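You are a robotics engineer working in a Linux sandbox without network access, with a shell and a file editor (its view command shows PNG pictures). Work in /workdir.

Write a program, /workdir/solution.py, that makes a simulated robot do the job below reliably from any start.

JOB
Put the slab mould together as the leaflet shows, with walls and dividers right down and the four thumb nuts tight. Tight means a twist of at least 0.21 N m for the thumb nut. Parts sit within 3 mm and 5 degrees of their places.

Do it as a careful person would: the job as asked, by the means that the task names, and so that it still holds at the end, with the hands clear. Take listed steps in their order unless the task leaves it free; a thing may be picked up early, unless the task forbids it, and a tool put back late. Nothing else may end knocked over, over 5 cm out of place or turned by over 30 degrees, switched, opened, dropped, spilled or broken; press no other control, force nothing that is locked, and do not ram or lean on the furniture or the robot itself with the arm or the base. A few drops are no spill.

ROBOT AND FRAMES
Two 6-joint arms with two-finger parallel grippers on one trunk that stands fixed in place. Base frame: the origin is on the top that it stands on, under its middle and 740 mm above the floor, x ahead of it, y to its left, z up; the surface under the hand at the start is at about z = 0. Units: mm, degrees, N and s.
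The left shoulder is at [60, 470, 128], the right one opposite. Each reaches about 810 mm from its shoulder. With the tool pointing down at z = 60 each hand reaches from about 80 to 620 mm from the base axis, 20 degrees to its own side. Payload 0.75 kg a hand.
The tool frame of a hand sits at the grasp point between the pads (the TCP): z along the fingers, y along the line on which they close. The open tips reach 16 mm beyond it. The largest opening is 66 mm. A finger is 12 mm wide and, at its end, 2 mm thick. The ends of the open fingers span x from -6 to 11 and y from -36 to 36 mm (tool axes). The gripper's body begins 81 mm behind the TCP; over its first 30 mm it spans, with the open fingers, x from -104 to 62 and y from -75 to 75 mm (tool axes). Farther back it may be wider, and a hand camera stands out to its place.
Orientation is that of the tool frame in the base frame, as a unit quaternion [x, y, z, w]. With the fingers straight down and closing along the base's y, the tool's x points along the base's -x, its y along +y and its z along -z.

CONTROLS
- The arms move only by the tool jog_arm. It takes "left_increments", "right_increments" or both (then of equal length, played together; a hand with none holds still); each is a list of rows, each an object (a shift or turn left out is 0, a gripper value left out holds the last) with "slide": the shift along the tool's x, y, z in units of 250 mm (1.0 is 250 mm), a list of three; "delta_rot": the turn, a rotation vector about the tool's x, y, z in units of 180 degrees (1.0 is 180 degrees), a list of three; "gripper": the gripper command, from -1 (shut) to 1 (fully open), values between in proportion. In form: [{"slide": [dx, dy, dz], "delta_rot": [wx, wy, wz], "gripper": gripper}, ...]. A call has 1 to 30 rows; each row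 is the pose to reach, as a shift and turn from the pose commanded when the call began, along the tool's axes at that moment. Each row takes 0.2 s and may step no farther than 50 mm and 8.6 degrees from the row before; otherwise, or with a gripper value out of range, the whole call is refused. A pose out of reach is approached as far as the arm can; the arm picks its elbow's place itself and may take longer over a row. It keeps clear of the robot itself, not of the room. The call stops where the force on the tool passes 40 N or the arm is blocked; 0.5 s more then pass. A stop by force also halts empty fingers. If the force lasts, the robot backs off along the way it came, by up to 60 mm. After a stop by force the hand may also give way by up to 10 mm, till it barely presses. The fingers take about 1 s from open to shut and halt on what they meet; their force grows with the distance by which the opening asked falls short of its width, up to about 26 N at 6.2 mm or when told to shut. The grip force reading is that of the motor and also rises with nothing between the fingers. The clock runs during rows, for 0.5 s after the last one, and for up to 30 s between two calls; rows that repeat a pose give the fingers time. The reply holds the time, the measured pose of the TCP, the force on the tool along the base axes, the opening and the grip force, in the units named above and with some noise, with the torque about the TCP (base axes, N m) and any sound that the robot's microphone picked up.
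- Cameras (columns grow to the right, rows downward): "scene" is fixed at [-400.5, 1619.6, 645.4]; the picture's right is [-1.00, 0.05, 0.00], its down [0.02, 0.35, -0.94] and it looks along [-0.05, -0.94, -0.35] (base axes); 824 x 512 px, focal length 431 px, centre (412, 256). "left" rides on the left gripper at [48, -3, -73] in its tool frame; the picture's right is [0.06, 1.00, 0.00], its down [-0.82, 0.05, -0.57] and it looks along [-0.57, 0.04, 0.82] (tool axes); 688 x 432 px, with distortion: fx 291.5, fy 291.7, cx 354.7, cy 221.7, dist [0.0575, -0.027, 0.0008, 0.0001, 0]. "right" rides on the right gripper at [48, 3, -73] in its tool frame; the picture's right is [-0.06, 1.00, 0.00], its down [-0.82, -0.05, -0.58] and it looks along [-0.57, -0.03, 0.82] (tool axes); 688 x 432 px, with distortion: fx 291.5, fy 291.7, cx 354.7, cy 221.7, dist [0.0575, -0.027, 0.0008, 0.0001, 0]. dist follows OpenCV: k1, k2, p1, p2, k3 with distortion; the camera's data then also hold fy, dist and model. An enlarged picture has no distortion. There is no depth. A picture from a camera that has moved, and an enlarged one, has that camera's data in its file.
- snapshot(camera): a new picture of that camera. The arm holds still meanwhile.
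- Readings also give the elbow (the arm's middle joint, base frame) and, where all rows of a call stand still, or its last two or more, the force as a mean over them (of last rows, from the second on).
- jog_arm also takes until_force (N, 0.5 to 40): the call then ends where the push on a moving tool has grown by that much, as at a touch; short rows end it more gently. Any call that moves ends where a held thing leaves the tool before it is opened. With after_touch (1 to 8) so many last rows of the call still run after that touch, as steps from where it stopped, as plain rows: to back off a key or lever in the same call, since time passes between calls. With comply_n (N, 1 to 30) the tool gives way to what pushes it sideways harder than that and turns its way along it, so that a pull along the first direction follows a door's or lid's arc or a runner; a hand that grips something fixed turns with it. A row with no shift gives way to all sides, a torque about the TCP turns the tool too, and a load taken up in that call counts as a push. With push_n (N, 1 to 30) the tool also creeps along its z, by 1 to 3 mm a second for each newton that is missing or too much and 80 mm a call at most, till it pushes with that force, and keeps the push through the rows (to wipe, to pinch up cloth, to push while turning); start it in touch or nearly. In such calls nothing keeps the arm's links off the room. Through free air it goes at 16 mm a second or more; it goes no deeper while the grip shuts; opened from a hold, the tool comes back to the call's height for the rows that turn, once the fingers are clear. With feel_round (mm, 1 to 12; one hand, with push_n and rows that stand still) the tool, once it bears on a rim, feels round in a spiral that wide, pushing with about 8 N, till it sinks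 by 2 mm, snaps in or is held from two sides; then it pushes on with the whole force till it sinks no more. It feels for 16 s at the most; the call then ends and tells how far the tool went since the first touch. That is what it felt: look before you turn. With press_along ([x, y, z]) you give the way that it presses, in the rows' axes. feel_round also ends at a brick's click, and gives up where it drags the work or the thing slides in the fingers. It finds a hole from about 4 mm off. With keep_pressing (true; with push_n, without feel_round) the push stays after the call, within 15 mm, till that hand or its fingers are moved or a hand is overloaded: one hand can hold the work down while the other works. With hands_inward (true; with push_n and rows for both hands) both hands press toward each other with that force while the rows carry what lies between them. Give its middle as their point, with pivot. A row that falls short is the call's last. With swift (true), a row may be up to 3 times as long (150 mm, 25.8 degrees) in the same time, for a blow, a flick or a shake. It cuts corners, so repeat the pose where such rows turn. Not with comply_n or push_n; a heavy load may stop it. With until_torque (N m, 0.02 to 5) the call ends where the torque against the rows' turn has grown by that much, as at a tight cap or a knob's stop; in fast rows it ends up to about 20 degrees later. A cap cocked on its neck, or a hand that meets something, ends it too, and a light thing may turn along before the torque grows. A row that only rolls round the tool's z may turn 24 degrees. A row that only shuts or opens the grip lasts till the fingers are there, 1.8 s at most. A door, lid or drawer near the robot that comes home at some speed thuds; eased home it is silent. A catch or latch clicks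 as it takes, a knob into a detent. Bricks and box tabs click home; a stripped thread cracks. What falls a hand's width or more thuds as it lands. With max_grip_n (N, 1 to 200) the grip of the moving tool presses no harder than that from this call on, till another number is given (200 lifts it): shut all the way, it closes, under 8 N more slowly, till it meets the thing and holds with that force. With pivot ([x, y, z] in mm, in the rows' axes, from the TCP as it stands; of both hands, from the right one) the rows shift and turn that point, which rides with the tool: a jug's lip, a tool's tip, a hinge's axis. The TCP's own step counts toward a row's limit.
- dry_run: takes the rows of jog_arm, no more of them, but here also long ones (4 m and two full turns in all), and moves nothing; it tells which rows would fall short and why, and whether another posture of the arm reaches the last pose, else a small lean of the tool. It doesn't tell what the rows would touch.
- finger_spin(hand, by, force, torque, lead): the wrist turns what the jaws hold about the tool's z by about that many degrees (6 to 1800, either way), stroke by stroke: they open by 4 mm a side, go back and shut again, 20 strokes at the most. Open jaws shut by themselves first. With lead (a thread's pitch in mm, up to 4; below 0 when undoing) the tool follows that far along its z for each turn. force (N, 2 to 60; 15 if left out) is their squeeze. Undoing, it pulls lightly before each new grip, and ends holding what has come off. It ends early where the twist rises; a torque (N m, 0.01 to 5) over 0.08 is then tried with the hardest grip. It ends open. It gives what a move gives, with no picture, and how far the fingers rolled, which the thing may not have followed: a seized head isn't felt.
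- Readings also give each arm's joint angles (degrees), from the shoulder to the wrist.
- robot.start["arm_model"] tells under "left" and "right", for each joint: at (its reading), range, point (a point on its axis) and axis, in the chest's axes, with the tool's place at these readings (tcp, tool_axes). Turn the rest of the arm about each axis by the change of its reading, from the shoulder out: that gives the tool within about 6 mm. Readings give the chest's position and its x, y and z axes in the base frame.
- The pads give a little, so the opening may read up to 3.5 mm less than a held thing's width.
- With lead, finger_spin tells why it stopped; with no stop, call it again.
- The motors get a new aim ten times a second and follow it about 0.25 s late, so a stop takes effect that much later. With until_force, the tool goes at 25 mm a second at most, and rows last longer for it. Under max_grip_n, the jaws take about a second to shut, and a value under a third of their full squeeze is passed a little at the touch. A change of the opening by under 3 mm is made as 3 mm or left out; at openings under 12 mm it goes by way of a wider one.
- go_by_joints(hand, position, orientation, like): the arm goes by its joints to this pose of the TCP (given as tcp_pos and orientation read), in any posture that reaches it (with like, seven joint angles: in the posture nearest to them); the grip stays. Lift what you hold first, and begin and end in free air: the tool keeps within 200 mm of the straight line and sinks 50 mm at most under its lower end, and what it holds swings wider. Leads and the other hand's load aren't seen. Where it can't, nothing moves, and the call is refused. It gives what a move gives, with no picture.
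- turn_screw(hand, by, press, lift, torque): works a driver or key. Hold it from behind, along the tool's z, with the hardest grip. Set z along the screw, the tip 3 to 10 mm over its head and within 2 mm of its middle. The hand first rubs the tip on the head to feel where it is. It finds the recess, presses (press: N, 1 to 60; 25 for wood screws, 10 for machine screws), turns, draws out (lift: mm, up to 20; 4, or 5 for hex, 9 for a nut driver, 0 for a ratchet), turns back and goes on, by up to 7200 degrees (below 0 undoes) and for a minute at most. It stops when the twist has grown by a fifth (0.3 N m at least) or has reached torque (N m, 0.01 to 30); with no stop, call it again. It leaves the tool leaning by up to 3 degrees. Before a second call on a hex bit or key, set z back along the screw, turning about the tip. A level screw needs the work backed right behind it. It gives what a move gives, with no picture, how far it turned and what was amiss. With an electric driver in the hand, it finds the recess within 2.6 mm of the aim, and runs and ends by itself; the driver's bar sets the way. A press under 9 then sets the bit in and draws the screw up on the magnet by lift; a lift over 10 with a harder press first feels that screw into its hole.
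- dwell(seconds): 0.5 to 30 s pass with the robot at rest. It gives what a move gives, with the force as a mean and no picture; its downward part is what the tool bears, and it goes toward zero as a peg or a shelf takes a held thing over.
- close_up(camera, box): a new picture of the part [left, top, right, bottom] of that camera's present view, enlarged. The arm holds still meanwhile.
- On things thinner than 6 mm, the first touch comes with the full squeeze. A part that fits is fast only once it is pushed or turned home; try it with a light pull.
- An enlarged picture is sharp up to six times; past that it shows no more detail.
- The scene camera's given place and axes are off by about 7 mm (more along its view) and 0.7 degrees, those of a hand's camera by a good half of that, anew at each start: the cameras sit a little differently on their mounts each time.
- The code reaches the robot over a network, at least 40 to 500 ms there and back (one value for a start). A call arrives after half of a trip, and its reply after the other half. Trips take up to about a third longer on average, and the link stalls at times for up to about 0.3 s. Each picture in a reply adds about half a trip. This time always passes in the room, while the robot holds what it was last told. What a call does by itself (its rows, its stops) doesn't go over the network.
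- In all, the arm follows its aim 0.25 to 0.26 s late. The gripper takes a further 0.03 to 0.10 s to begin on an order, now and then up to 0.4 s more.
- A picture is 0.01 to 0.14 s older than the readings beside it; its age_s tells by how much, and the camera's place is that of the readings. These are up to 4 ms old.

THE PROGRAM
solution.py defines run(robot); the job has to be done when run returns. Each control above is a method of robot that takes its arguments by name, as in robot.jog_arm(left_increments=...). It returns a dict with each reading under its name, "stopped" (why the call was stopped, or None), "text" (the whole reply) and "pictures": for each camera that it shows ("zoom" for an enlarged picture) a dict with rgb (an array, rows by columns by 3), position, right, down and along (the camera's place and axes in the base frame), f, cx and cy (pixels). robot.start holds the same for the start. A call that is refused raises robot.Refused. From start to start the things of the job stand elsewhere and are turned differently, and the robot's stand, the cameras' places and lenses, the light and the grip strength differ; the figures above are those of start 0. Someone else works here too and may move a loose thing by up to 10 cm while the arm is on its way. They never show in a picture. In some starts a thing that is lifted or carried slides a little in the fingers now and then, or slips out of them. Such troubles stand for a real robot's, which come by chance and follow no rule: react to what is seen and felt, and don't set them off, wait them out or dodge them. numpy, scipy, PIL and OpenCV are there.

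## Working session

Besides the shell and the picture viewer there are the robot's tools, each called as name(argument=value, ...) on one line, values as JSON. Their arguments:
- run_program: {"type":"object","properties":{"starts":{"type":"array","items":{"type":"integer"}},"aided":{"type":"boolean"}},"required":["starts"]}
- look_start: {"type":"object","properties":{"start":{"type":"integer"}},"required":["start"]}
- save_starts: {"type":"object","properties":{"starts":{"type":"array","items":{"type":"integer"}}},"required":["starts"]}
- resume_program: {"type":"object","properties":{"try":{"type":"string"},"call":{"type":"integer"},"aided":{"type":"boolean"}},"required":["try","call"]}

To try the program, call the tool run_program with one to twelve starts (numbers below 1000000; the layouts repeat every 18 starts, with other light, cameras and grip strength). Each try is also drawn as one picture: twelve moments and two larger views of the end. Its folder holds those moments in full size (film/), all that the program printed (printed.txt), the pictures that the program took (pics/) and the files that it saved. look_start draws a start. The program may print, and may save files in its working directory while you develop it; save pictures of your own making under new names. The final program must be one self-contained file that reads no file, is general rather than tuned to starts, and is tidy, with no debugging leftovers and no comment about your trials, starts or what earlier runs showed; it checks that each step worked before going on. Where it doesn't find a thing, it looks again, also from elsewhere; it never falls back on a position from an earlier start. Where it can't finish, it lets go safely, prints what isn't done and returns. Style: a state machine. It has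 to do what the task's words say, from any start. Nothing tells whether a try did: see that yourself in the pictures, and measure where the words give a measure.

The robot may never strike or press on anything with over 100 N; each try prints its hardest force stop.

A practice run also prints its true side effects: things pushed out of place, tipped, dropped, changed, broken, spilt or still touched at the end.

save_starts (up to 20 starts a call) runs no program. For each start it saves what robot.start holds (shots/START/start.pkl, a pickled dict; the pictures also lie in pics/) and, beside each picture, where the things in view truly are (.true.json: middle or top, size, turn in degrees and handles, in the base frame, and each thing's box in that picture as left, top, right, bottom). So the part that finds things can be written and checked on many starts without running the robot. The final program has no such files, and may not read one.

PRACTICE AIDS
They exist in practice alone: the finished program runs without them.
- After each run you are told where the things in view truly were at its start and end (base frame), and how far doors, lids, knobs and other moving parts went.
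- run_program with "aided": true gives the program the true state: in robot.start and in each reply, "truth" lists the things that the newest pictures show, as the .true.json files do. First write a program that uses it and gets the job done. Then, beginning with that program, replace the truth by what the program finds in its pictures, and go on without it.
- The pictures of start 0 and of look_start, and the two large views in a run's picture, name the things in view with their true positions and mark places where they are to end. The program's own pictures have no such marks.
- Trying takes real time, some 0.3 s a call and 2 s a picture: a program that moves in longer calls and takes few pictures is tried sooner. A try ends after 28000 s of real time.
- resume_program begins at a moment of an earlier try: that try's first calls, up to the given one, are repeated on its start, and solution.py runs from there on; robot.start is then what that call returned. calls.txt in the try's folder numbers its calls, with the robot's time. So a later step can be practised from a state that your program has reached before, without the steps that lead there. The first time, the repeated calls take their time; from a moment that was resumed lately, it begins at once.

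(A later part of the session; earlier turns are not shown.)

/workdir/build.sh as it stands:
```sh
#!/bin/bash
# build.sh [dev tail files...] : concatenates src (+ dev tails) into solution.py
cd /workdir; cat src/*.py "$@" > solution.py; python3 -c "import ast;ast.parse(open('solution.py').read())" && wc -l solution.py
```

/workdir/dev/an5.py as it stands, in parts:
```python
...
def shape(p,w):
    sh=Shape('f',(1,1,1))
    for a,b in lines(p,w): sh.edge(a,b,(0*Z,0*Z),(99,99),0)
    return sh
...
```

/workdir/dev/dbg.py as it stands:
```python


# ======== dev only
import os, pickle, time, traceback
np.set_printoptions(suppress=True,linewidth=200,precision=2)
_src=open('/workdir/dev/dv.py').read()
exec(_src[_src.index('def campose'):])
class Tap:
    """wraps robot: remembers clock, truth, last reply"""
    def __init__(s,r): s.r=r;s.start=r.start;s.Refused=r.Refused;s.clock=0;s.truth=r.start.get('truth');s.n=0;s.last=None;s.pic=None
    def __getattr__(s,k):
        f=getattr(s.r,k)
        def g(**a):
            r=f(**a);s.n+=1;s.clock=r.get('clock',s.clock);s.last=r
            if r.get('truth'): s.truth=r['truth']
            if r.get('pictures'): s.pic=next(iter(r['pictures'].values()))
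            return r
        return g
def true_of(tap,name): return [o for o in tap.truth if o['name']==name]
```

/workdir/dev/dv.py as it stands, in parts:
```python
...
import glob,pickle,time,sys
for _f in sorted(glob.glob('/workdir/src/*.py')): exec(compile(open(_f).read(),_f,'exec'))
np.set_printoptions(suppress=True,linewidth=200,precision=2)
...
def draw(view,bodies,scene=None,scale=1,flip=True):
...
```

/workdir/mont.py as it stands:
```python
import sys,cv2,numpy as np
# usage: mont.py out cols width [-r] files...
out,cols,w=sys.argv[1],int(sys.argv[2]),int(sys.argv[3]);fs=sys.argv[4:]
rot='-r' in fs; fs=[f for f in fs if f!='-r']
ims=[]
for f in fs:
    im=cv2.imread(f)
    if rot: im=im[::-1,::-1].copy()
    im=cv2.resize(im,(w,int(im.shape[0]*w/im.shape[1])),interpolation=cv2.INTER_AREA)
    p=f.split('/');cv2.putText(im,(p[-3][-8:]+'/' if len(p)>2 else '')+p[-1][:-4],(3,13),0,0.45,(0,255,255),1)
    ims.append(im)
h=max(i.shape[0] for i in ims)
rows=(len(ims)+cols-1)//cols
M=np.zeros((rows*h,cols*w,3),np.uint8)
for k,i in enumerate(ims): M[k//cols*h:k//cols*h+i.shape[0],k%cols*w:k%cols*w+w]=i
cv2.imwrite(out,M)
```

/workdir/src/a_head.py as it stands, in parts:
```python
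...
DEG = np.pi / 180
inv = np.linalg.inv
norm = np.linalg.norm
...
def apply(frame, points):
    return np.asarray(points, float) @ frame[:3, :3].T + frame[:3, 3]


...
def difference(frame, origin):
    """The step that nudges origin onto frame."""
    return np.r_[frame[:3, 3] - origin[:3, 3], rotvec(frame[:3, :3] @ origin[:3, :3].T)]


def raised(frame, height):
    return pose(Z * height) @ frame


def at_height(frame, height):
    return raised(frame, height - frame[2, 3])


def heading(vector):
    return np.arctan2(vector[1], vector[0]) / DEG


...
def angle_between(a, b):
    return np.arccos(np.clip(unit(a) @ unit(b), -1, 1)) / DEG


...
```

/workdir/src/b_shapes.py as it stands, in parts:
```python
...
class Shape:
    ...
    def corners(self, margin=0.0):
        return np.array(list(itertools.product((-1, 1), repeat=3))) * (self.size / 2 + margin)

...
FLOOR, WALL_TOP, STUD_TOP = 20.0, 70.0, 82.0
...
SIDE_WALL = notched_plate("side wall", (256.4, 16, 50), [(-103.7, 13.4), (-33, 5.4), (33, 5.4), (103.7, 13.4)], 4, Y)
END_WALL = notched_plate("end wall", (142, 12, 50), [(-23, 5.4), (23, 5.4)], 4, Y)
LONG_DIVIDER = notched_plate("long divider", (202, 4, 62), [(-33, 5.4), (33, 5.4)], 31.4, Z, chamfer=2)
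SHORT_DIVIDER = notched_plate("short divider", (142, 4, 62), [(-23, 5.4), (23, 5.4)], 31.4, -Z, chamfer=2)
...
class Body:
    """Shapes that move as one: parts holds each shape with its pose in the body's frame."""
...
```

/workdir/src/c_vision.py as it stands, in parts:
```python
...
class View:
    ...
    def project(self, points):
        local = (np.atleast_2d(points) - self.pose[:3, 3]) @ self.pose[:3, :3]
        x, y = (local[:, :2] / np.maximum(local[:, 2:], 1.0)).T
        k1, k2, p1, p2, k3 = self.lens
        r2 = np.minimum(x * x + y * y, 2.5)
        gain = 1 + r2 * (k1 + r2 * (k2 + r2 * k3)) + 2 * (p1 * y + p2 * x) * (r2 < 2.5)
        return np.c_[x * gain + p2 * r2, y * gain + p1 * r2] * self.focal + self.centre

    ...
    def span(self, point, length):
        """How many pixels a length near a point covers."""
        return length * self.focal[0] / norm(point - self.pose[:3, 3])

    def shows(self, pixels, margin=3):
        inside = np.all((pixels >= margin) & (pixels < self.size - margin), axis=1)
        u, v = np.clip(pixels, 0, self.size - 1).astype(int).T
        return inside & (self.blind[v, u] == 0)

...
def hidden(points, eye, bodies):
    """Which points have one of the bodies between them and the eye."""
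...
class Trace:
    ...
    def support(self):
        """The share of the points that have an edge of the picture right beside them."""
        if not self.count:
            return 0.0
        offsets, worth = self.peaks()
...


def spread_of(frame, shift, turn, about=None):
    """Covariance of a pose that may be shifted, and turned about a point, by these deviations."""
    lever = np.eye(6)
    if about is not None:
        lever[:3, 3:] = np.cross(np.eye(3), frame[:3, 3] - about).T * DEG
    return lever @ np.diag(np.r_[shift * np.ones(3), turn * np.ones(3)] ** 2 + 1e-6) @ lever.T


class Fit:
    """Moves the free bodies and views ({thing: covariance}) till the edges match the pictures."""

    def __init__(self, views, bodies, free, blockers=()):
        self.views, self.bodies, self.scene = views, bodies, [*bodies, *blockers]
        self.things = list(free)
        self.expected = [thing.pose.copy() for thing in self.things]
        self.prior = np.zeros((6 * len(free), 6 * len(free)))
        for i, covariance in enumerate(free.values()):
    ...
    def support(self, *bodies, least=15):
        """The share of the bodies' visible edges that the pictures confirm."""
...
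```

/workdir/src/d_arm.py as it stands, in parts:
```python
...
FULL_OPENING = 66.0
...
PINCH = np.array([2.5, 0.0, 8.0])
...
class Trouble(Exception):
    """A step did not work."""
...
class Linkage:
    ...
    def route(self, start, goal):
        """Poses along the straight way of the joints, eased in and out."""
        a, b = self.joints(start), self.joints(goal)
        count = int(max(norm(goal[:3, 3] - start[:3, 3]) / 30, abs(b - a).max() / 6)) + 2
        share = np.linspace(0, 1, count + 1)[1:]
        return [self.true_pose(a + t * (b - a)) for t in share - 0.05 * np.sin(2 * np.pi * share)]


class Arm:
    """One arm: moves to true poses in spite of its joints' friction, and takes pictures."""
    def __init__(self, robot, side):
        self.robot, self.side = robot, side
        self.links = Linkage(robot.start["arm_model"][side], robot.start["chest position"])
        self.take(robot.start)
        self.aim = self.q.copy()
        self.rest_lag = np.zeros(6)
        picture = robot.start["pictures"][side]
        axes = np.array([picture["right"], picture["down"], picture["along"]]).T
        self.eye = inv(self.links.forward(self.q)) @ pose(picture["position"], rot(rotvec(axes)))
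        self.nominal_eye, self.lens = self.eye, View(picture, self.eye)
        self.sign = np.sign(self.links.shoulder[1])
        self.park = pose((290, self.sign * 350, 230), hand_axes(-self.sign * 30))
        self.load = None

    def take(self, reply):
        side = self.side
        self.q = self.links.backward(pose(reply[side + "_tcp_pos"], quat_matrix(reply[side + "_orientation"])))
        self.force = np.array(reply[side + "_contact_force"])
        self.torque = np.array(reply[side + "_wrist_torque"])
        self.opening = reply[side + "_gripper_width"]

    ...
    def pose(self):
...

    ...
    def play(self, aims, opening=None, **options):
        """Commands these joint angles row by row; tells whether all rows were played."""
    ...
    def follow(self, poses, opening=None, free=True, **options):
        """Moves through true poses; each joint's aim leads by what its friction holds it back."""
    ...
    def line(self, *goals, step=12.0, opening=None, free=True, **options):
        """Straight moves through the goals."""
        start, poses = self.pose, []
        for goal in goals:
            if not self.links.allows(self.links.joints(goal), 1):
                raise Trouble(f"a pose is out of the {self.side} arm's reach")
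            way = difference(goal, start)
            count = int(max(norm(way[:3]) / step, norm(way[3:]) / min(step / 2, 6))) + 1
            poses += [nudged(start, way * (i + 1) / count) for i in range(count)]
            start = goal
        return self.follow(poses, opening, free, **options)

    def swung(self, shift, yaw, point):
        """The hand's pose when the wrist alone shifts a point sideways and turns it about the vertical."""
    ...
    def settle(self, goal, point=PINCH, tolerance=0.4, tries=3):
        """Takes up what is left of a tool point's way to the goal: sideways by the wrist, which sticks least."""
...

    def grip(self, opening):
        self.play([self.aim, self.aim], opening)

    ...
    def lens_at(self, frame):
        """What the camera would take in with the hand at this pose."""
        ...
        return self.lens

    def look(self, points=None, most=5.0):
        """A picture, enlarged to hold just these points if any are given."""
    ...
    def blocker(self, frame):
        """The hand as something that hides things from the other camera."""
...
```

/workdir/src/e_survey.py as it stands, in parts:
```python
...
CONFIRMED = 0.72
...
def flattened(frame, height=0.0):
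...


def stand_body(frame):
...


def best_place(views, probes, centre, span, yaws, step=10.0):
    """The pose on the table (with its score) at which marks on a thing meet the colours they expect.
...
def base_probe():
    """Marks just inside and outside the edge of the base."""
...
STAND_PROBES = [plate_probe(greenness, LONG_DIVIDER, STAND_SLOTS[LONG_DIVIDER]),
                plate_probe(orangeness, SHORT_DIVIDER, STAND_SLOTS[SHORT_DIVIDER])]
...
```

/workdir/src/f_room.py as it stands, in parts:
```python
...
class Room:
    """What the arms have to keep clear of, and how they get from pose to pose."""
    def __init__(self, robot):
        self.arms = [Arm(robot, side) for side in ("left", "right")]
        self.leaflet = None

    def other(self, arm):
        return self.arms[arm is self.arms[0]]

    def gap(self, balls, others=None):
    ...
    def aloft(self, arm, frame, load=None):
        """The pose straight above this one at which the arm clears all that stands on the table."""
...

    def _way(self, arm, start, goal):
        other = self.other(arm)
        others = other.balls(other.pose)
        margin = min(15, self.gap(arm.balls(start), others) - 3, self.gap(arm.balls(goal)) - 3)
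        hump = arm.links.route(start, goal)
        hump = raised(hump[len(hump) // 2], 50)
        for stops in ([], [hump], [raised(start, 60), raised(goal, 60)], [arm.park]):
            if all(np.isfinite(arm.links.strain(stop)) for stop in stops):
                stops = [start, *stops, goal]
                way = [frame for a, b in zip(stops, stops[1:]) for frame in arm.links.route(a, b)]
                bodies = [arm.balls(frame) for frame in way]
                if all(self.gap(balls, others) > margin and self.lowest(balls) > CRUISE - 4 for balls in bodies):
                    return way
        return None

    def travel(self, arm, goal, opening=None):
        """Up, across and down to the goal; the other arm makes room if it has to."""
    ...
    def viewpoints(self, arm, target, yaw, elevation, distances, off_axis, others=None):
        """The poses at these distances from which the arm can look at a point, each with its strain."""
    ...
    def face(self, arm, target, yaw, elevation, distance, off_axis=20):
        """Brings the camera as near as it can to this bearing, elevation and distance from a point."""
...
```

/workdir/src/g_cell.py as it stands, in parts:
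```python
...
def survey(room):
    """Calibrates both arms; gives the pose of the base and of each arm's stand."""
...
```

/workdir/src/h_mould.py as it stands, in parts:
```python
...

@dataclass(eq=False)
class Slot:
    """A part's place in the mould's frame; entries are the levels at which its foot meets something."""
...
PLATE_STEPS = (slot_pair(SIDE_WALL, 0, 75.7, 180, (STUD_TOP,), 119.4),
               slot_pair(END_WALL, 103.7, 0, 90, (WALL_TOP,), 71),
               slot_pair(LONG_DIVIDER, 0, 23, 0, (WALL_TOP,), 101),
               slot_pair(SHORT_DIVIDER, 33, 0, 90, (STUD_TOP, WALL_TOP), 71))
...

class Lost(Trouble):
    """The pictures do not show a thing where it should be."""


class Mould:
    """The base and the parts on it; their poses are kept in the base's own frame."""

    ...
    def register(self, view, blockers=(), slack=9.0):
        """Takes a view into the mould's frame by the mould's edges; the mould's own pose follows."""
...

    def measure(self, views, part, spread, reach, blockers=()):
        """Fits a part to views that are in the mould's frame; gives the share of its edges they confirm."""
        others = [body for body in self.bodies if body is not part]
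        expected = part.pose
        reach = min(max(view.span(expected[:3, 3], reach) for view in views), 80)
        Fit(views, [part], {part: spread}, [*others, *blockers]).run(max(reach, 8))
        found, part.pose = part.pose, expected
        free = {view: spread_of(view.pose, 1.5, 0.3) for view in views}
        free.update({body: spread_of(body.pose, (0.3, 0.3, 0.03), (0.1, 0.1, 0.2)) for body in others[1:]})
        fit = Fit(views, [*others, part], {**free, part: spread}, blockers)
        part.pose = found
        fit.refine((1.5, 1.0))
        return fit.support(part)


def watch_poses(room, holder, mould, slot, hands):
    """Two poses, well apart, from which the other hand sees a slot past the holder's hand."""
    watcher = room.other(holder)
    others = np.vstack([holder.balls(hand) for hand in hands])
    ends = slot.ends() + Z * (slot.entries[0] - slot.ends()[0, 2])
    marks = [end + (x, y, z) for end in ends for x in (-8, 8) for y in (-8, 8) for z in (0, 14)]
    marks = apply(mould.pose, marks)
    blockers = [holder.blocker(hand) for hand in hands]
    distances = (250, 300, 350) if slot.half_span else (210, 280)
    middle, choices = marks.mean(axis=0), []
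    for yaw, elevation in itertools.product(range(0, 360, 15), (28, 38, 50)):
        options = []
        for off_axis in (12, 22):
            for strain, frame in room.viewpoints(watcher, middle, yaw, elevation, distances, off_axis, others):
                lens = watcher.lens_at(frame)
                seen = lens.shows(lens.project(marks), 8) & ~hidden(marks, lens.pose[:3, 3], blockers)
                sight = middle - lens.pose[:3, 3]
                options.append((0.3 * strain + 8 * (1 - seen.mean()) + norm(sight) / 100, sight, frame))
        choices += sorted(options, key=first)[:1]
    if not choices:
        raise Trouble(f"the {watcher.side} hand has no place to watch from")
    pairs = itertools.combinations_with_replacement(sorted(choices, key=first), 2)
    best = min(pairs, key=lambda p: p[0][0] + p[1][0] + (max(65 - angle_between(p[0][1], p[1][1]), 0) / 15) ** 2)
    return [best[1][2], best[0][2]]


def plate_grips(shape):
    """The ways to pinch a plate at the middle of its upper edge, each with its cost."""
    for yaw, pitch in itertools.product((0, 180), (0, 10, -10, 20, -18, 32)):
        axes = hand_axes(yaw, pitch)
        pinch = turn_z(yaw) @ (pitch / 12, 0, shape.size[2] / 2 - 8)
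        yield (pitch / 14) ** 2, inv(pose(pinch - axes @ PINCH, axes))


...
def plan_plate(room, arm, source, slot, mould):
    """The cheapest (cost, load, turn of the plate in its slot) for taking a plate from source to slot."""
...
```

```bash
cd /workdir; python3 - <<'E'
p='/workdir/src/c_vision.py';s=open(p).read()
a=s.index('def spread_of');b=s.index('class Fit:')
s=s[:a]+'''def spread_of(frame, shift, turn, about=None, axes=np.eye(3)):
    """Covariance of a pose that may be shifted along, and turned about, these axes by these deviations."""
    lever = np.kron(np.eye(2), axes)
    if about is not None:
        lever[:3, 3:] = np.cross(axes.T, frame[:3, 3] - about).T * DEG
    return lever @ np.diag(np.r_[shift * np.ones(3), turn * np.ones(3)] ** 2 + 1e-6) @ lever.T


def standing(frame, shift, turn):
    """Covariance of a thing that stands on the table."""
    return spread_of(frame, (shift, shift, 1.0), (0.3, 0.3, turn))


'''+s[b:]
open(p,'w').write(s)
p='/workdir/src/d_arm.py';s=open(p).read()
s=s.replace('''    def grip(self, opening):''','''    def wiggle(self, point, radius, lever):
        """Circles a point by the wrist alone and keeps up the push; the ends of a lever get their own turn."""
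        turns = np.linspace(0, 4 * np.pi, 17)[1:]
        poses = [self.swung(radius * min(t / 5, 1) * np.array([np.cos(t), np.sin(t)]),
                            0.6 * radius / lever / DEG * np.sin(1.5 * t), point) for t in turns]
        self.follow([*poses, self.pose], free=False)

    def relax(self):
        """Takes away the push with which the hand leans on something."""
        self.play([self.q + self.rest_lag] * 2)

    def grip(self, opening):''')
open(p,'w').write(s)
E
cat >> src/g_cell.py <<'E'


def search_for(room, arm, body, probes):
    """Looks round, from several sides, for a thing that somebody has moved."""
    old, views = body.pose, []
    for yaw, elevation, distance in ((-50, 68, 360), (-100, 58, 340), (0, 62, 340), (60, 64, 320)):
        room.face(arm, old[:3, 3] + 30 * Z, arm.sign * yaw, elevation, distance, off_axis=16)
        views.append(arm.look())
        coarse = best_place(views, probes, old[:2, 3], 140, heading(old[:3, 0]) + np.arange(-45, 46, 5))[1]
        body.pose = best_place(views, probes, coarse[:2, 3], 24, heading(coarse[:3, 0]) + np.arange(-4, 5), 3)[1]
        fit = Fit(views, [body], {body: standing(body.pose, 6, 2)}).run(24)
        if fit.support(body, least=60) > CONFIRMED:
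            return flattened(body.pose)
    raise Trouble("a thing that was moved cannot be found")


class Stand:
    """A stand and the plates that are still in it."""

    def __init__(self, frame):
        self.body = stand_body(frame)

    def pose_of(self, shape):
        return self.body.pose @ dict(self.body.parts)[shape]

    def holds(self, shape):
        return shape in dict(self.body.parts)

    def give(self, shape):
        self.body.parts = [part for part in self.body.parts if part[0] is not shape]

    def locate(self, view, shape, slack):
        """The pose of a plate as this view shows it."""
        body, old = self.body, self.body.pose
        reach = np.clip(view.span(self.pose_of(shape)[:3, 3], slack), 12, 70)
        Fit([view], [body], {body: standing(old, slack / 3, slack / 8)}).run(reach)
        plate, rest = Body(self.pose_of(shape), shape), Body(body.pose)
        rest.parts = [part for part in body.parts if part[0] is not shape]
        spread = spread_of(plate.pose, (1.5, 0.5, 0.3), (0.5, 0.2, 0.3), axes=plate.pose[:3, :3])
        if Fit([view], [plate], {plate: spread}, [rest]).run(12).support(plate, least=25) < CONFIRMED - 0.1:
            body.pose = old
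            raise Lost(f"the {shape.name} is not where it was")
        body.pose = flattened(body.pose)
        return plate.pose

    def search(self, room, arm):
        probes = [probe for shape, probe in zip((LONG_DIVIDER, SHORT_DIVIDER), STAND_PROBES) if self.holds(shape)]
        self.body.pose = search_for(room, arm, self.body, probes)
E
python3 - <<'E'
p='/workdir/src/h_mould.py';s=open(p).read()
s=s.replace('''class Lost(Trouble):
    """The pictures do not show a thing where it should be."""


''','')
s=s.replace('''    def measure(self, views''','''    def search(self, room, arm):
        whole = Body(self.pose)
        whole.parts = [(body.parts[0][0], body.pose) for body in self.bodies]
        self.pose = search_for(room, arm, whole, [base_probe()])

    def measure(self, views''')
open(p,'w').write(s)
p='/workdir/src/d_arm.py';s=open(p).read()
s=s.replace('''@dataclass
class Load:''','''class Lost(Trouble):
    """The pictures do not show a thing where it should be."""


@dataclass
class Load:''')
open(p,'w').write(s)
E
cat > src/i_place.py <<'E'


# ---------------------------------------------------------------------------- setting a part in

OUTWARD = {SIDE_WALL: 0.5, END_WALL: 0.4}


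class Placement:
    """One hand sets a part into its slot while the other hand watches."""

    def __init__(self, room, mould, arm, slot, turn):
        self.room, self.mould, self.arm, self.slot, self.turn = room, mould, arm, slot, turn
        self.watcher, self.part, self.stations = room.other(arm), Body(slot.pose, slot.shape), None
        self.half_height = slot.shape.size[2] / 2

    @property
    def foot(self):
        """The middle of the part's foot in the tool frame."""
        return apply(self.arm.load.grip, -Z * self.half_height)

    def hand_for(self, level, outward=0.0):
        """The hand's pose that holds the part over its place with its foot at this level."""
        goal = at_height(self.mould.target(self.slot), level + self.half_height) @ pose(-Y * outward)
        return self.mould.pose @ goal @ self.turn @ inv(self.arm.load.grip)

    def miss(self):
        """Per end of the part: how far it is along and across its place, and its level."""
        target = self.mould.target(self.slot)
        ends = self.slot.ends(self.part.pose @ self.turn)
        return np.c_[((ends - self.slot.ends(target)) @ target[:3, :3])[:, :2], ends[:, 2]]

    def plan_watch(self):
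        hands = [self.hand_for(level) for level in (self.slot.entries[0] + 8, self.slot.pose[2, 3] - self.half_height)]
        self.stations = watch_poses(self.room, self.arm, self.mould, self.slot, hands)

    def views(self, count):
        """Pictures from the watcher's two stations (or the one where it is), in the mould's frame."""
        views = []
        for index in range(count):
            if index:
                self.stations.reverse()
            if norm(difference(self.watcher.pose, self.stations[0])) > 15:
                self.room.travel(self.watcher, self.stations[0])
            self.expect()
            seat = at_height(self.slot.pose, self.slot.entries[-1] - 5)
            points = [apply(frame, self.slot.shape.corners(16)) for frame in (self.part.pose, seat)]
            views.append(self.watcher.look(apply(self.mould.pose, np.vstack(points)), most=3.5))
            self.mould.register(views[-1], [self.part, self.hand()])
        self.expect()
        return views

    def expect(self):
        if self.arm.load:
            self.part.pose = inv(self.mould.pose) @ self.arm.pose @ self.arm.load.grip

    def hand(self):
        return self.arm.blocker(inv(self.mould.pose) @ self.arm.pose)

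    def observe(self, count):
        """Measures where the part is in the mould, and by that how it lies in the fingers."""
        views, expected = self.views(count), self.part.pose
        pinch = apply(inv(self.mould.pose) @ self.arm.pose, PINCH) if self.arm.load else expected[:3, 3]
        across = 1.5 if count > 1 else 0.4
        for slide, swing in ((2, 1), (5, 4), (10, 12)):
            self.part.pose = expected
            spread = spread_of(expected, (slide, across, slide), (across / 2, swing, across / 2), pinch, expected[:3, :3])
            self.support = self.mould.measure(views, self.part, spread, 3 * slide + 2 * swing, [self.hand()])
            if self.support > CONFIRMED:
                break
        else:
            raise Lost(f"the {self.slot.shape.name} is not seen where it should be")
        if self.arm.load:
            self.arm.load.grip = inv(self.arm.pose) @ self.mould.pose @ self.part.pose
        return self.miss()

    def bring(self):
        """Carries the part over its place and measures it there."""
        self.plan_watch()
        self.room.travel(self.watcher, self.stations[0], FULL_OPENING)
        self.room.travel(self.arm, self.room.aloft(self.arm, self.hand_for(self.slot.entries[0] + 12)))
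        self.observe(2)

    def align(self, level):
        """Brings the part's foot right over the entry at this level."""
        for tolerance in (0.35, 0.4, 0.45, 0.55):
            self.arm.settle(self.hand_for(level + 3), self.foot, 0.25)
            miss = self.observe(2)
            if abs(miss[:, :2]).max() < tolerance and abs(miss[:, 2] - level - 3).max() < 2.5:
                break

    def enter(self, level):
        """Lowers the part into the entry at this level; tells whether both its ends went in."""
        arm = self.arm
        arm.line(raised(arm.pose, level - 5 - self.miss()[:, 2].max()), step=2, free=False)
        for radius in (0, 1.2, 2.2):
            if radius:
                arm.wiggle(apply(arm.pose, self.foot), radius, self.slot.half_span)
            if self.observe(1)[:, 2].max() < level - 2.5:
                return True
        return False

    def lower(self):
        """Lowers the part to the floor; tells whether it is right down."""
        outward = OUTWARD.get(self.slot.shape, 0)
        for push in (1.5, 5, 9):
            self.arm.line(self.hand_for(FLOOR - push, outward), step=5, free=False)
            if push > 2:
                self.arm.wiggle(apply(self.arm.pose, self.foot), 1.0, self.slot.half_span)
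            if self.observe(1)[:, 2].max() < FLOOR + 1:
                return True
        return False

    def let_go(self):
        """Opens the fingers, draws the hand up and measures how the part stands."""
        arm = self.arm
        arm.grip(self.slot.shape.size[1] + 16)
        arm.load = None
        arm.line(self.room.aloft(arm, raised(arm.pose, 25)))
        return self.observe(2)
E
cat > dev/p_plates.py <<'E'
_obs=Placement.observe
SHOTS=[]
def _observe(self,count):
    keep=[];_v=self.views
    def vs(c): keep.extend(_v(c));return keep
    self.views=vs
    try:
        m=_obs(self,count)
        print(f'  {TAP.clock:.0f} obs{count} s{self.support:.2f}',' | '.join(' '.join('%.2f'%x for x in r) for r in m),'Fz %.0f'%self.arm.force[2])
        return m
    finally:
        del self.views
        for v in keep:
            SHOTS.append(1);cv2.imwrite(f'o{len(SHOTS):03d}_{TAP.clock:.0f}.jpg',draw(v,[self.part,*self.mould.bodies],[self.part,*self.mould.bodies,self.hand()]))
Placement.observe=_observe
def pick(room,arm,stand,shape,load):
    hand=stand.pose_of(shape)@inv(load.grip)
    room.face(arm,stand.pose_of(shape)[:3,3]+25*Z,heading(-hand[:3,0]),66,220,16)
    v=arm.look();p=stand.locate(v,shape,12);a=p
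    hand=p@inv(load.grip)
    room.travel(arm,raised(hand,45),FULL_OPENING)
    v=arm.look();p=stand.locate(v,shape,5);print('  pick relook',difference(p,a))
    cv2.imwrite(f'pick_{TAP.clock:.0f}.jpg',draw(v,[Body(p,shape)]))
    hand=p@inv(load.grip)
    arm.line(raised(hand,22),opening=shape.size[1]+20,step=5);arm.line(hand,step=6);arm.settle(hand)
    e=difference(arm.pose,hand);arm.grip(0);print('  grip',e,'->',difference(arm.pose,hand)[:3],'w',arm.opening)
    arm.load=Load(shape,inv(arm.pose)@p);stand.give(shape)
    arm.line(room.aloft(arm,arm.pose),step=10)
def run(robot):
    global TAP
    TAP=robot=Tap(robot);room=Room(robot)
    base,stands,S=survey(room);stands={a:Stand(T) for a,T in stands.items()};M=Mould(base)
    for pair in PLATE_STEPS:
        sh=pair[0].shape
        order=min((pair,pair[::-1]),key=lambda o:sum(plan_plate(room,a,stands[a].pose_of(sh),sl,M)[0] for a,sl in zip(room.arms,o)))
        for arm,slot in zip(room.arms,order):
            cost,load,turn=plan_plate(room,arm,stands[arm].pose_of(sh),slot,M)
            print(arm.side,sh.name,'cost %.1f'%cost,'t',TAP.clock,'call',TAP.n)
            pick(room,arm,stands[arm],sh,load)
            P=Placement(room,M,arm,slot,turn);P.bring()
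            for level in slot.entries:
                for k in range(3):
                    P.align(level)
                    if P.enter(level):break
                    print('  not in');arm.line(P.hand_for(level+7),step=4)
                else: return
            print('  down',P.lower());P.let_go();M.parts[slot]=P.part
E
./build.sh dev/dbg.py dev/p_plates.py
```

```text
1524 solution.py
```

run_program(starts=[0])

```text
start 0: the program crashed; ended at 163 s after 77 calls; force stops 0; side effects: slab side0 is still touched; picture: runs/007_start0/film.png
truly, at the start (base frame, mm): mould base middle [304.0, 51.0, 41.0], turned 166.0 degrees; side wall middle [331.0, 419.0, 37.0], turned 174.0 degrees; end wall middle [326.0, 368.0, 37.0], turned 174.0 degrees; long divider middle [321.0, 324.0, 43.0], turned 174.0 degrees; short divider middle [317.0, 285.0, 43.0], turned 174.0 degrees; side wall middle [330.0, -262.0, 37.0], turned 0.0 degrees; end wall middle [330.0, -211.0, 37.0], turned 0.0 degrees; long divider middle [330.0, -167.0, 43.0], turned 0.0 degrees; short divider middle [330.0, -127.0, 43.0], turned 0.0 degrees; thumb nut middle [226.0, 464.0, 9.0], turned 49.0 degrees; thumb nut middle [296.0, -316.0, 21.0], turned 90.0 degrees; thumb nut middle [413.0, 456.0, 14.0], turned 82.0 degrees; thumb nut middle [360.0, -330.0, 21.0], turned -160.0 degrees; plate stand middle [330.0, -218.0, 13.0], turned -90.0 degrees; plate stand middle [326.0, 375.0, 13.0], turned -96.0 degrees; slab mould leaflet middle [594.0, 16.0, 133.0], turned -88.0 degrees
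truly, at the end (base frame, mm): mould base middle [304.0, 51.0, 41.0], turned 166.0 degrees; side wall middle [322.0, 124.0, 45.0], turned 166.0 degrees; end wall middle [326.0, 368.0, 37.0], turned 174.0 degrees; long divider middle [321.0, 324.0, 43.0], turned 174.0 degrees; short divider middle [317.0, 285.0, 43.0], turned 174.0 degrees; side wall middle [330.0, -262.0, 37.0], turned 0.0 degrees; long divider middle [330.0, -167.0, 43.0], turned 0.0 degrees; short divider middle [330.0, -127.0, 43.0], turned 0.0 degrees; thumb nut middle [226.0, 464.0, 9.0], turned 49.0 degrees; thumb nut middle [413.0, 456.0, 14.0], turned 82.0 degrees; plate stand middle [326.0, 375.0, 13.0], turned -96.0 degrees; slab mould leaflet middle [594.0, 16.0, 133.0], turned -88.0 degrees; plate stand middle [330.0, -218.0, 13.0], turned -90.0 degrees; letter e block middle [365.0, 214.0, -312.0], turned -90.0 degrees; letter i block middle [295.0, 260.0, -312.0], turned -90.0 degrees; letter t block middle [365.0, 260.0, -312.0], turned -90.0 degrees
left side wall cost 0.0 t 61.1 call 26
  pick relook [-1.1  -0.56 -0.18  0.06  0.13 -0.04]
  grip [ 0.34 -0.21 -1.18 -0.29  0.26  0.15] -> [-0.46  0.09 -1.97] w 15.4
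  104 obs2 s0.94 -1.32 1.32 98.31 | -1.32 2.27 99.20 Fz -6
  118 obs2 s0.96 1.30 -2.41 85.77 | 1.29 -0.54 85.07 Fz -0
  130 obs2 s0.94 -1.82 2.70 84.91 | -1.83 3.21 83.63 Fz -1
  144 obs2 s0.94 0.27 -0.50 83.49 | 0.27 -1.37 83.81 Fz -1
  157 obs2 s0.95 0.03 -1.59 80.83 | 0.03 -0.67 81.63 Fz 1
  159 obs1 s0.95 0.02 -0.58 75.80 | 0.02 0.93 76.65 Fz -0
Traceback (most recent call last):
  File "solution.py", line 1524, in run
    print('  down',P.lower());P.let_go();M.parts[slot]=P.part
                   ~~~~~~~^^
  File "solution.py", line 1448, in lower
    if self.observe(1)[:, 2].max() < FLOOR + 1:
       ~~~~~~~~~~~~^^^
  File "solution.py", line 1485, in _observe
    m=_obs(self,count)
  File "solution.py", line 1400, in observe
    views, expected = self.views(count), self.part.pose
                      ~~~~~~~~~~^^^^^^^
  File "solution.py", line 1482, in vs
    def vs(c): keep.extend(_v(c));return keep
                           ~~^^^
  File "solution.py", line 1387, in views
    self.mould.register(views[-1], [self.part, self.hand()])
    ~~~~~~~~~~~~~~~~~~~^^^^^^^^^^^^^^^^^^^^^^^^^^^^^^^^^^^^^
  File "solution.py", line 1214, in register
    raise Lost("the mould is not where it was")
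<run_path>.Lost: the mould is not where it was
```

```bash
cd /workdir/runs/007_start0; ls . pics | tr '\n' ' ' | cut -c1-900; echo; sed -n 36,78p calls.txt | cut -c1-160; python3 ../../mont.py ../../v/a.png 3 600 o001* o002* o009* o010* o011* pick*
```

```text
.: calls.txt film film.png o001_104.jpg o002_104.jpg o003_118.jpg o004_118.jpg o005_130.jpg o006_130.jpg o007_144.jpg o008_144.jpg o009_157.jpg o010_157.jpg o011_159.jpg pick_71.jpg pics printed.txt solution.py  pics: 000_left.json 000_left.png 000_right.json 000_right.png 000_scene.json 000_scene.png 005_left.json 005_left.png 008_left.json 008_left.png 011_left.json 011_left.png 014_left.json 014_left.png 016_left.json 016_left.png 019_left.json 019_left.png 022_right.json 022_right.png 024_right.json 024_right.png 027_right.json 027_right.png 030_right.json 030_right.png 033_right.json 033_right.png 035_right.json 035_right.png 038_left.json 038_left.png 041_left.json 041_left.png 055_zoom.json 055_zoom.png 059_zoom.json 059_zoom.png 064_zoom.json 064_zoom.png 068_zoom.json 068_zoom.png 072_zoom.json 072_zoom.png 076_zoom.json 076_zoom.png 080_zoom.json 080_zoom.png 084_zoom.json 084_

36 78.6 s jog_arm
37 80.3 s jog_arm
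38 83.2 s jog_arm
39 90.1 s jog_arm
40 91.6 s jog_arm
41 94.8 s jog_arm
42 95.1 s close_up
43 102.2 s jog_arm
44 103.8 s jog_arm
45 104.1 s close_up
46 106.1 s jog_arm
47 107.2 s jog_arm
48 108.3 s jog_arm
49 108.7 s close_up
50 116.0 s jog_arm
51 117.5 s jog_arm
52 117.9 s close_up
53 119.3 s jog_arm
54 120.3 s jog_arm
55 121.4 s jog_arm
56 121.8 s close_up
57 128.9 s jog_arm
58 130.4 s jog_arm
59 130.7 s close_up
60 132.3 s jog_arm
61 133.3 s jog_arm
62 134.4 s jog_arm
63 134.8 s close_up
64 142.0 s jog_arm
65 143.5 s jog_arm
66 143.9 s close_up
67 145.5 s jog_arm
68 146.5 s jog_arm
69 147.6 s jog_arm
70 148.0 s close_up
71 155.1 s jog_arm
72 156.6 s jog_arm
73 157.0 s close_up
74 158.7 s jog_arm
75 159.1 s close_up
76 162.6 s jog_arm
77 163.0 s close_up
```

View /workdir/v/a.png

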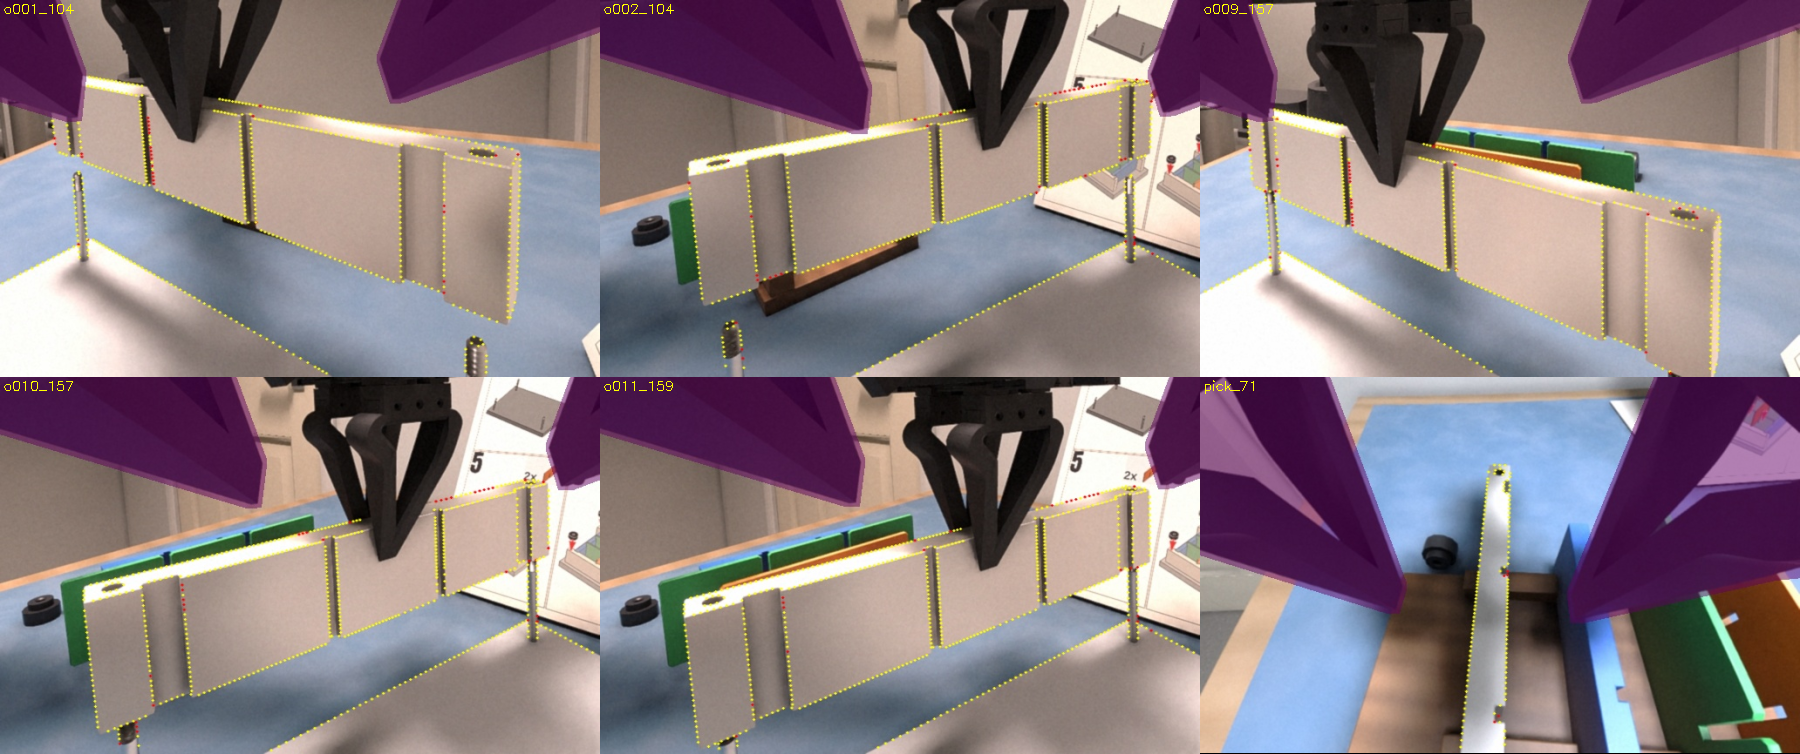

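```bash
cd /workdir; python3 - <<'E'
p='/workdir/src/h_mould.py';s=open(p).read()
a=s.index('    ends = slot.ends() + Z');b=s.index('def plate_grips')
s=s[:a]+'''    entry = slot.entries[0]
    marks = [(x + dx, y + dy, z) for x, y, _ in slot.ends() for dx in (-14, 14) for dy in (-14, 14)
             for z in (entry - 45, entry - 10, entry + 5, entry + 30)]
    marks = apply(mould.pose, marks)
    blockers = [holder.blocker(hand) for hand in hands]
    distances = (270, 320, 370) if slot.half_span else (210, 280)
    middle, choices = marks.mean(axis=0), []
    for yaw, elevation in itertools.product(range(0, 360, 15), (32, 42, 52)):
        options = []
        for off_axis in (13, 21):
            for strain, frame in room.viewpoints(watcher, middle, yaw, elevation, distances, off_axis, others):
                lens = watcher.lens_at(frame)
                seen = lens.shows(lens.project(marks), 8) & ~hidden(marks, lens.pose[:3, 3], blockers)
                sight = middle - lens.pose[:3, 3]
                cost = 0.3 * strain + 14 * (1 - seen.mean()) + norm(sight) / 130
                options.append((cost, sight, watcher.links.joints(frame), frame))
        choices += sorted(options, key=first)[:1]
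    if not choices:
        raise Trouble(f"the {watcher.side} hand has no place to watch from")

    def pair_cost(pair):
        costs, sights, joints, _ = zip(*pair)
        return sum(costs) + (max(65 - angle_between(*sights), 0) / 15) ** 2 + abs(joints[0] - joints[1]).max() / 150

    best = min(itertools.combinations_with_replacement(sorted(choices, key=first), 2), key=pair_cost)
    return [best[1][3], best[0][3]]


'''+s[b:]
open(p,'w').write(s)
p='/workdir/src/d_arm.py';s=open(p).read()
s=s.replace("count = int(max(norm(goal[:3, 3] - start[:3, 3]) / 30, abs(b - a).max() / 6)) + 2","way = difference(goal, start)\n        count = int(max(norm(way[:3]) / 32, norm(way[3:]) / 6, abs(b - a).max() / 12)) + 2")
s=s.replace('''        self.robot, self.side = robot, side
''','''        self.robot, self.side, self.partner = robot, side, None
''').replace("        self.take(robot.start)\n","        self.read(robot.start)\n")
s=s.replace('''    def take(self, reply):
        side = self.side''','''    def take(self, reply):
        self.read(reply)
        self.partner.read(reply)

    def read(self, reply):
        side = self.side''')
open(p,'w').write(s)
p='/workdir/src/f_room.py';s=open(p).read()
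s=s.replace('''        self.leaflet = None

    def other(self, arm):
        return self.arms[arm is self.arms[0]]
''','''        self.arms[1].partner, self.arms[0].partner = self.arms
        self.leaflet = None
''').replace("self.other(arm)","arm.partner")
open(p,'w').write(s)
import re,glob
for p in glob.glob('/workdir/src/*.py')+['/workdir/dev/t_plan.py']:
    s=open(p).read();t=re.sub(r'room\.other\((\w+)\)',r'\1.partner',s)
    if t!=s:open(p,'w').write(t)
p='/workdir/src/i_place.py';s=open(p).read()
s=s.replace('''            seat = at_height(self.slot.pose, self.slot.entries[-1] - 5)
            points = [apply(frame, self.slot.shape.corners(16)) for frame in (self.part.pose, seat)]
''','''            corners = self.slot.shape.corners(10)
            points = [apply(self.part.pose, corners), apply(self.slot.pose, corners + np.sign(corners) * (8, 40, 0))]
''')
open(p,'w').write(s)
p='/workdir/dev/p_plates.py';s=open(p).read()
s=s.replace("        m=_obs(self,count)\n","        self.expect();pre=self.miss();m=_obs(self,count)\n").replace("'Fz %.0f'%self.arm.force[2])","'Fz %.0f'%self.arm.force[2],' surprise',' '.join('%.2f'%x for x in (m-pre).ravel()[[0,1,4,2,5]]))")
s=s.replace("def pick(","""_line=Arm.line
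def line(self,*g,**k):
    q0=self.q.copy();r=_line(self,*g,**k)
    if self.load and k.get('step')in(2,4):
        f=apply(self.load.grip,(0,0,-25));print('     line',apply(self.pose,f)-apply(g[-1],f),'dq want',self.links.joints(g[-1])-q0,'got',self.q-q0,'lag',self.aim-self.q)
    return r
Arm.line=line
def pick(""").replace("    for pair in PLATE_STEPS:","    for pair in PLATE_STEPS[:1]:")
open(p,'w').write(s)
E
./build.sh dev/dbg.py dev/p_plates.py
```

```text
1540 solution.py
```

run_program(starts=[0], aided=true)

```text
start 0: the program ran to its end; ended at 216 s after 122 calls; force stops 0; side effects: none; picture: runs/008_start0/film.png
truly, at the start (base frame, mm): mould base middle [304.0, 51.0, 41.0], turned 166.0 degrees; side wall middle [331.0, 419.0, 37.0], turned 174.0 degrees; end wall middle [326.0, 368.0, 37.0], turned 174.0 degrees; long divider middle [321.0, 324.0, 43.0], turned 174.0 degrees; short divider middle [317.0, 285.0, 43.0], turned 174.0 degrees; side wall middle [330.0, -262.0, 37.0], turned 0.0 degrees; end wall middle [330.0, -211.0, 37.0], turned 0.0 degrees; long divider middle [330.0, -167.0, 43.0], turned 0.0 degrees; short divider middle [330.0, -127.0, 43.0], turned 0.0 degrees; thumb nut middle [226.0, 464.0, 9.0], turned 49.0 degrees; thumb nut middle [296.0, -316.0, 21.0], turned 90.0 degrees; thumb nut middle [413.0, 456.0, 14.0], turned 82.0 degrees; thumb nut middle [360.0, -330.0, 21.0], turned -160.0 degrees; plate stand middle [330.0, -218.0, 13.0], turned -90.0 degrees; plate stand middle [326.0, 375.0, 13.0], turned -96.0 degrees; slab mould leaflet middle [594.0, 16.0, 133.0], turned -88.0 degrees
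truly, at the end (base frame, mm): mould base middle [304.0, 51.0, 41.0], turned 166.0 degrees; side wall middle [322.0, 125.0, 45.0], turned 166.0 degrees; end wall middle [326.0, 368.0, 37.0], turned 174.0 degrees; long divider middle [321.0, 324.0, 43.0], turned 174.0 degrees; short divider middle [317.0, 285.0, 43.0], turned 174.0 degrees; side wall middle [286.0, -22.0, 45.0], turned -14.0 degrees; end wall middle [330.0, -211.0, 37.0], turned 0.0 degrees; long divider middle [330.0, -167.0, 43.0], turned 0.0 degrees; short divider middle [330.0, -127.0, 43.0], turned 0.0 degrees; thumb nut middle [226.0, 464.0, 9.0], turned 49.0 degrees; thumb nut middle [296.0, -316.0, 21.0], turned 90.0 degrees; thumb nut middle [413.0, 456.0, 14.0], turned 82.0 degrees; thumb nut middle [360.0, -330.0, 21.0], turned -161.0 degrees; plate stand middle [330.0, -218.0, 13.0], turned -90.0 degrees; slab mould leaflet middle [594.0, 16.0, 133.0], turned -88.0 degrees; plate stand middle [326.0, 375.0, 13.0], turned -96.0 degrees
dq want [ 0.15  0.12  0.03 -0.4   0.5  -0.35] got [ 0.19 -0.12 -0.15 -0.66  0.38 -0.43] lag [ 0.1   0.19 -0.17  0.07  0.12 -0.27]
  171 obs2 s0.97 0.40 1.02 87.44 | 0.39 1.74 88.94 Fz -3  surprise -0.72 0.02 0.14 0.21 0.14
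     line [-1.01  0.46 -0.96] dq want [-0.16 -0.09  0.77  0.33 -0.49 -0.01] got [ 0.02  0.08  0.66  0.24 -0.4  -0.02] lag [-0.35 -1.43  0.7   0.48 -0.52 -0.21]
     line [ 1.71 -1.93 -2.08] dq want [-0.    0.    0.   -0.26 -0.01  0.22] got [-0.25 -0.03  0.45 -0.3  -0.29  0.1 ] lag [-0.09 -1.4   0.26  0.2  -0.24  0.22]
     line [-0.89 -0.41 -2.5 ] dq want [ 0.08 -0.14 -0.35  0.39  0.19 -0.09] got [-0.04 -0.04 -0.03  0.77  0.01  0.  ] lag [ 0.11 -1.36 -0.56  0.14  0.22 -0.25]
  178 obs2 s0.98 -0.83 -0.24 83.86 | -0.83 -0.30 83.03 Fz -6  surprise -0.06 -0.15 0.82 0.48 1.42
     line [ 0.84 -0.42  0.48] dq want [ 0.02  0.12 -0.49 -0.22  0.42  0.03] got [-0.01  0.06 -0.5  -0.36  0.42 -0.42] lag [ 0.08  0.24 -0.37 -0.03  0.1   0.12]
     line [ 0.33 -0.17 -0.11] dq want [-0.    0.   -0.    0.21  0.01  0.41] got [ 0.06 -0.02  0.05 -0.   -0.04  0.63] lag [ 0.02  0.27 -0.42  0.5   0.16 -0.02]
     line [-1.3   0.21 -0.05] dq want [ 0.    0.    0.    0.09 -0.   -0.15] got [-0.01  0.2  -0.32  0.38  0.41 -0.37] lag [ 0.03  0.07 -0.1   0.14 -0.25 -0.18]
  186 obs2 s0.97 -1.10 1.12 86.30 | -1.10 1.30 85.20 Fz 0  surprise 0.21 1.61 1.01 0.39 0.44
     line [ 1.02 -1.15 -0.15] dq want [ 0.    0.    0.   -0.31  0.21  0.07] got [-0.02 -0.09  0.18 -0.6   0.16  0.48] lag [ 0.    0.11 -0.29  0.1   0.15 -0.22]
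     line [1.03 1.19 0.19] dq want [ 0.    0.    0.    0.33 -0.13 -0.44] got [-0.01  0.12 -0.23  0.28 -0.26 -0.96] lag [ 0.02 -0.01 -0.06  0.48 -0.27 -0.08]
     line [-2.2  -1.96 -0.18] dq want [-0.    0.   -0.    0.08  0.36  0.5 ] got [ 0.04 -0.04  0.1   0.24  0.89  0.73] lag [-0.03  0.04 -0.16  0.32 -0.26  0.07]
  194 obs2 s0.97 -1.62 -1.11 86.89 | -1.63 -2.29 85.08 Fz -5  surprise 0.06 0.89 0.55 0.51 0.29
     line [0.82 0.81 0.02] dq want [ 0.    0.21  1.56  0.   -1.76 -0.  ] got [-0.07  0.    1.9   0.07 -2.36 -0.39] lag [ 0.06  0.39  0.24  0.21 -0.21  0.47]
  197 obs1 s0.97 -0.92 -0.88 76.15 | -0.92 -0.51 76.13 Fz 2  surprise 0.10 -0.10 0.14 -0.77 0.82
  200 obs1 s0.85 -0.02 0.76 20.27 | -0.02 0.54 21.03 Fz 6  surprise -0.51 0.32 0.10 0.30 -0.13
  207 obs1 s0.91 -0.11 0.98 20.18 | -0.11 1.35 20.29 Fz 6  surprise 0.14 -0.18 -0.50 -0.20 0.00
  down True
  215 obs2 s0.94 0.09 0.11 19.92 | 0.09 0.20 20.10 Fz -5  surprise 0.19 -0.87 -1.15 -0.26 -0.19
```

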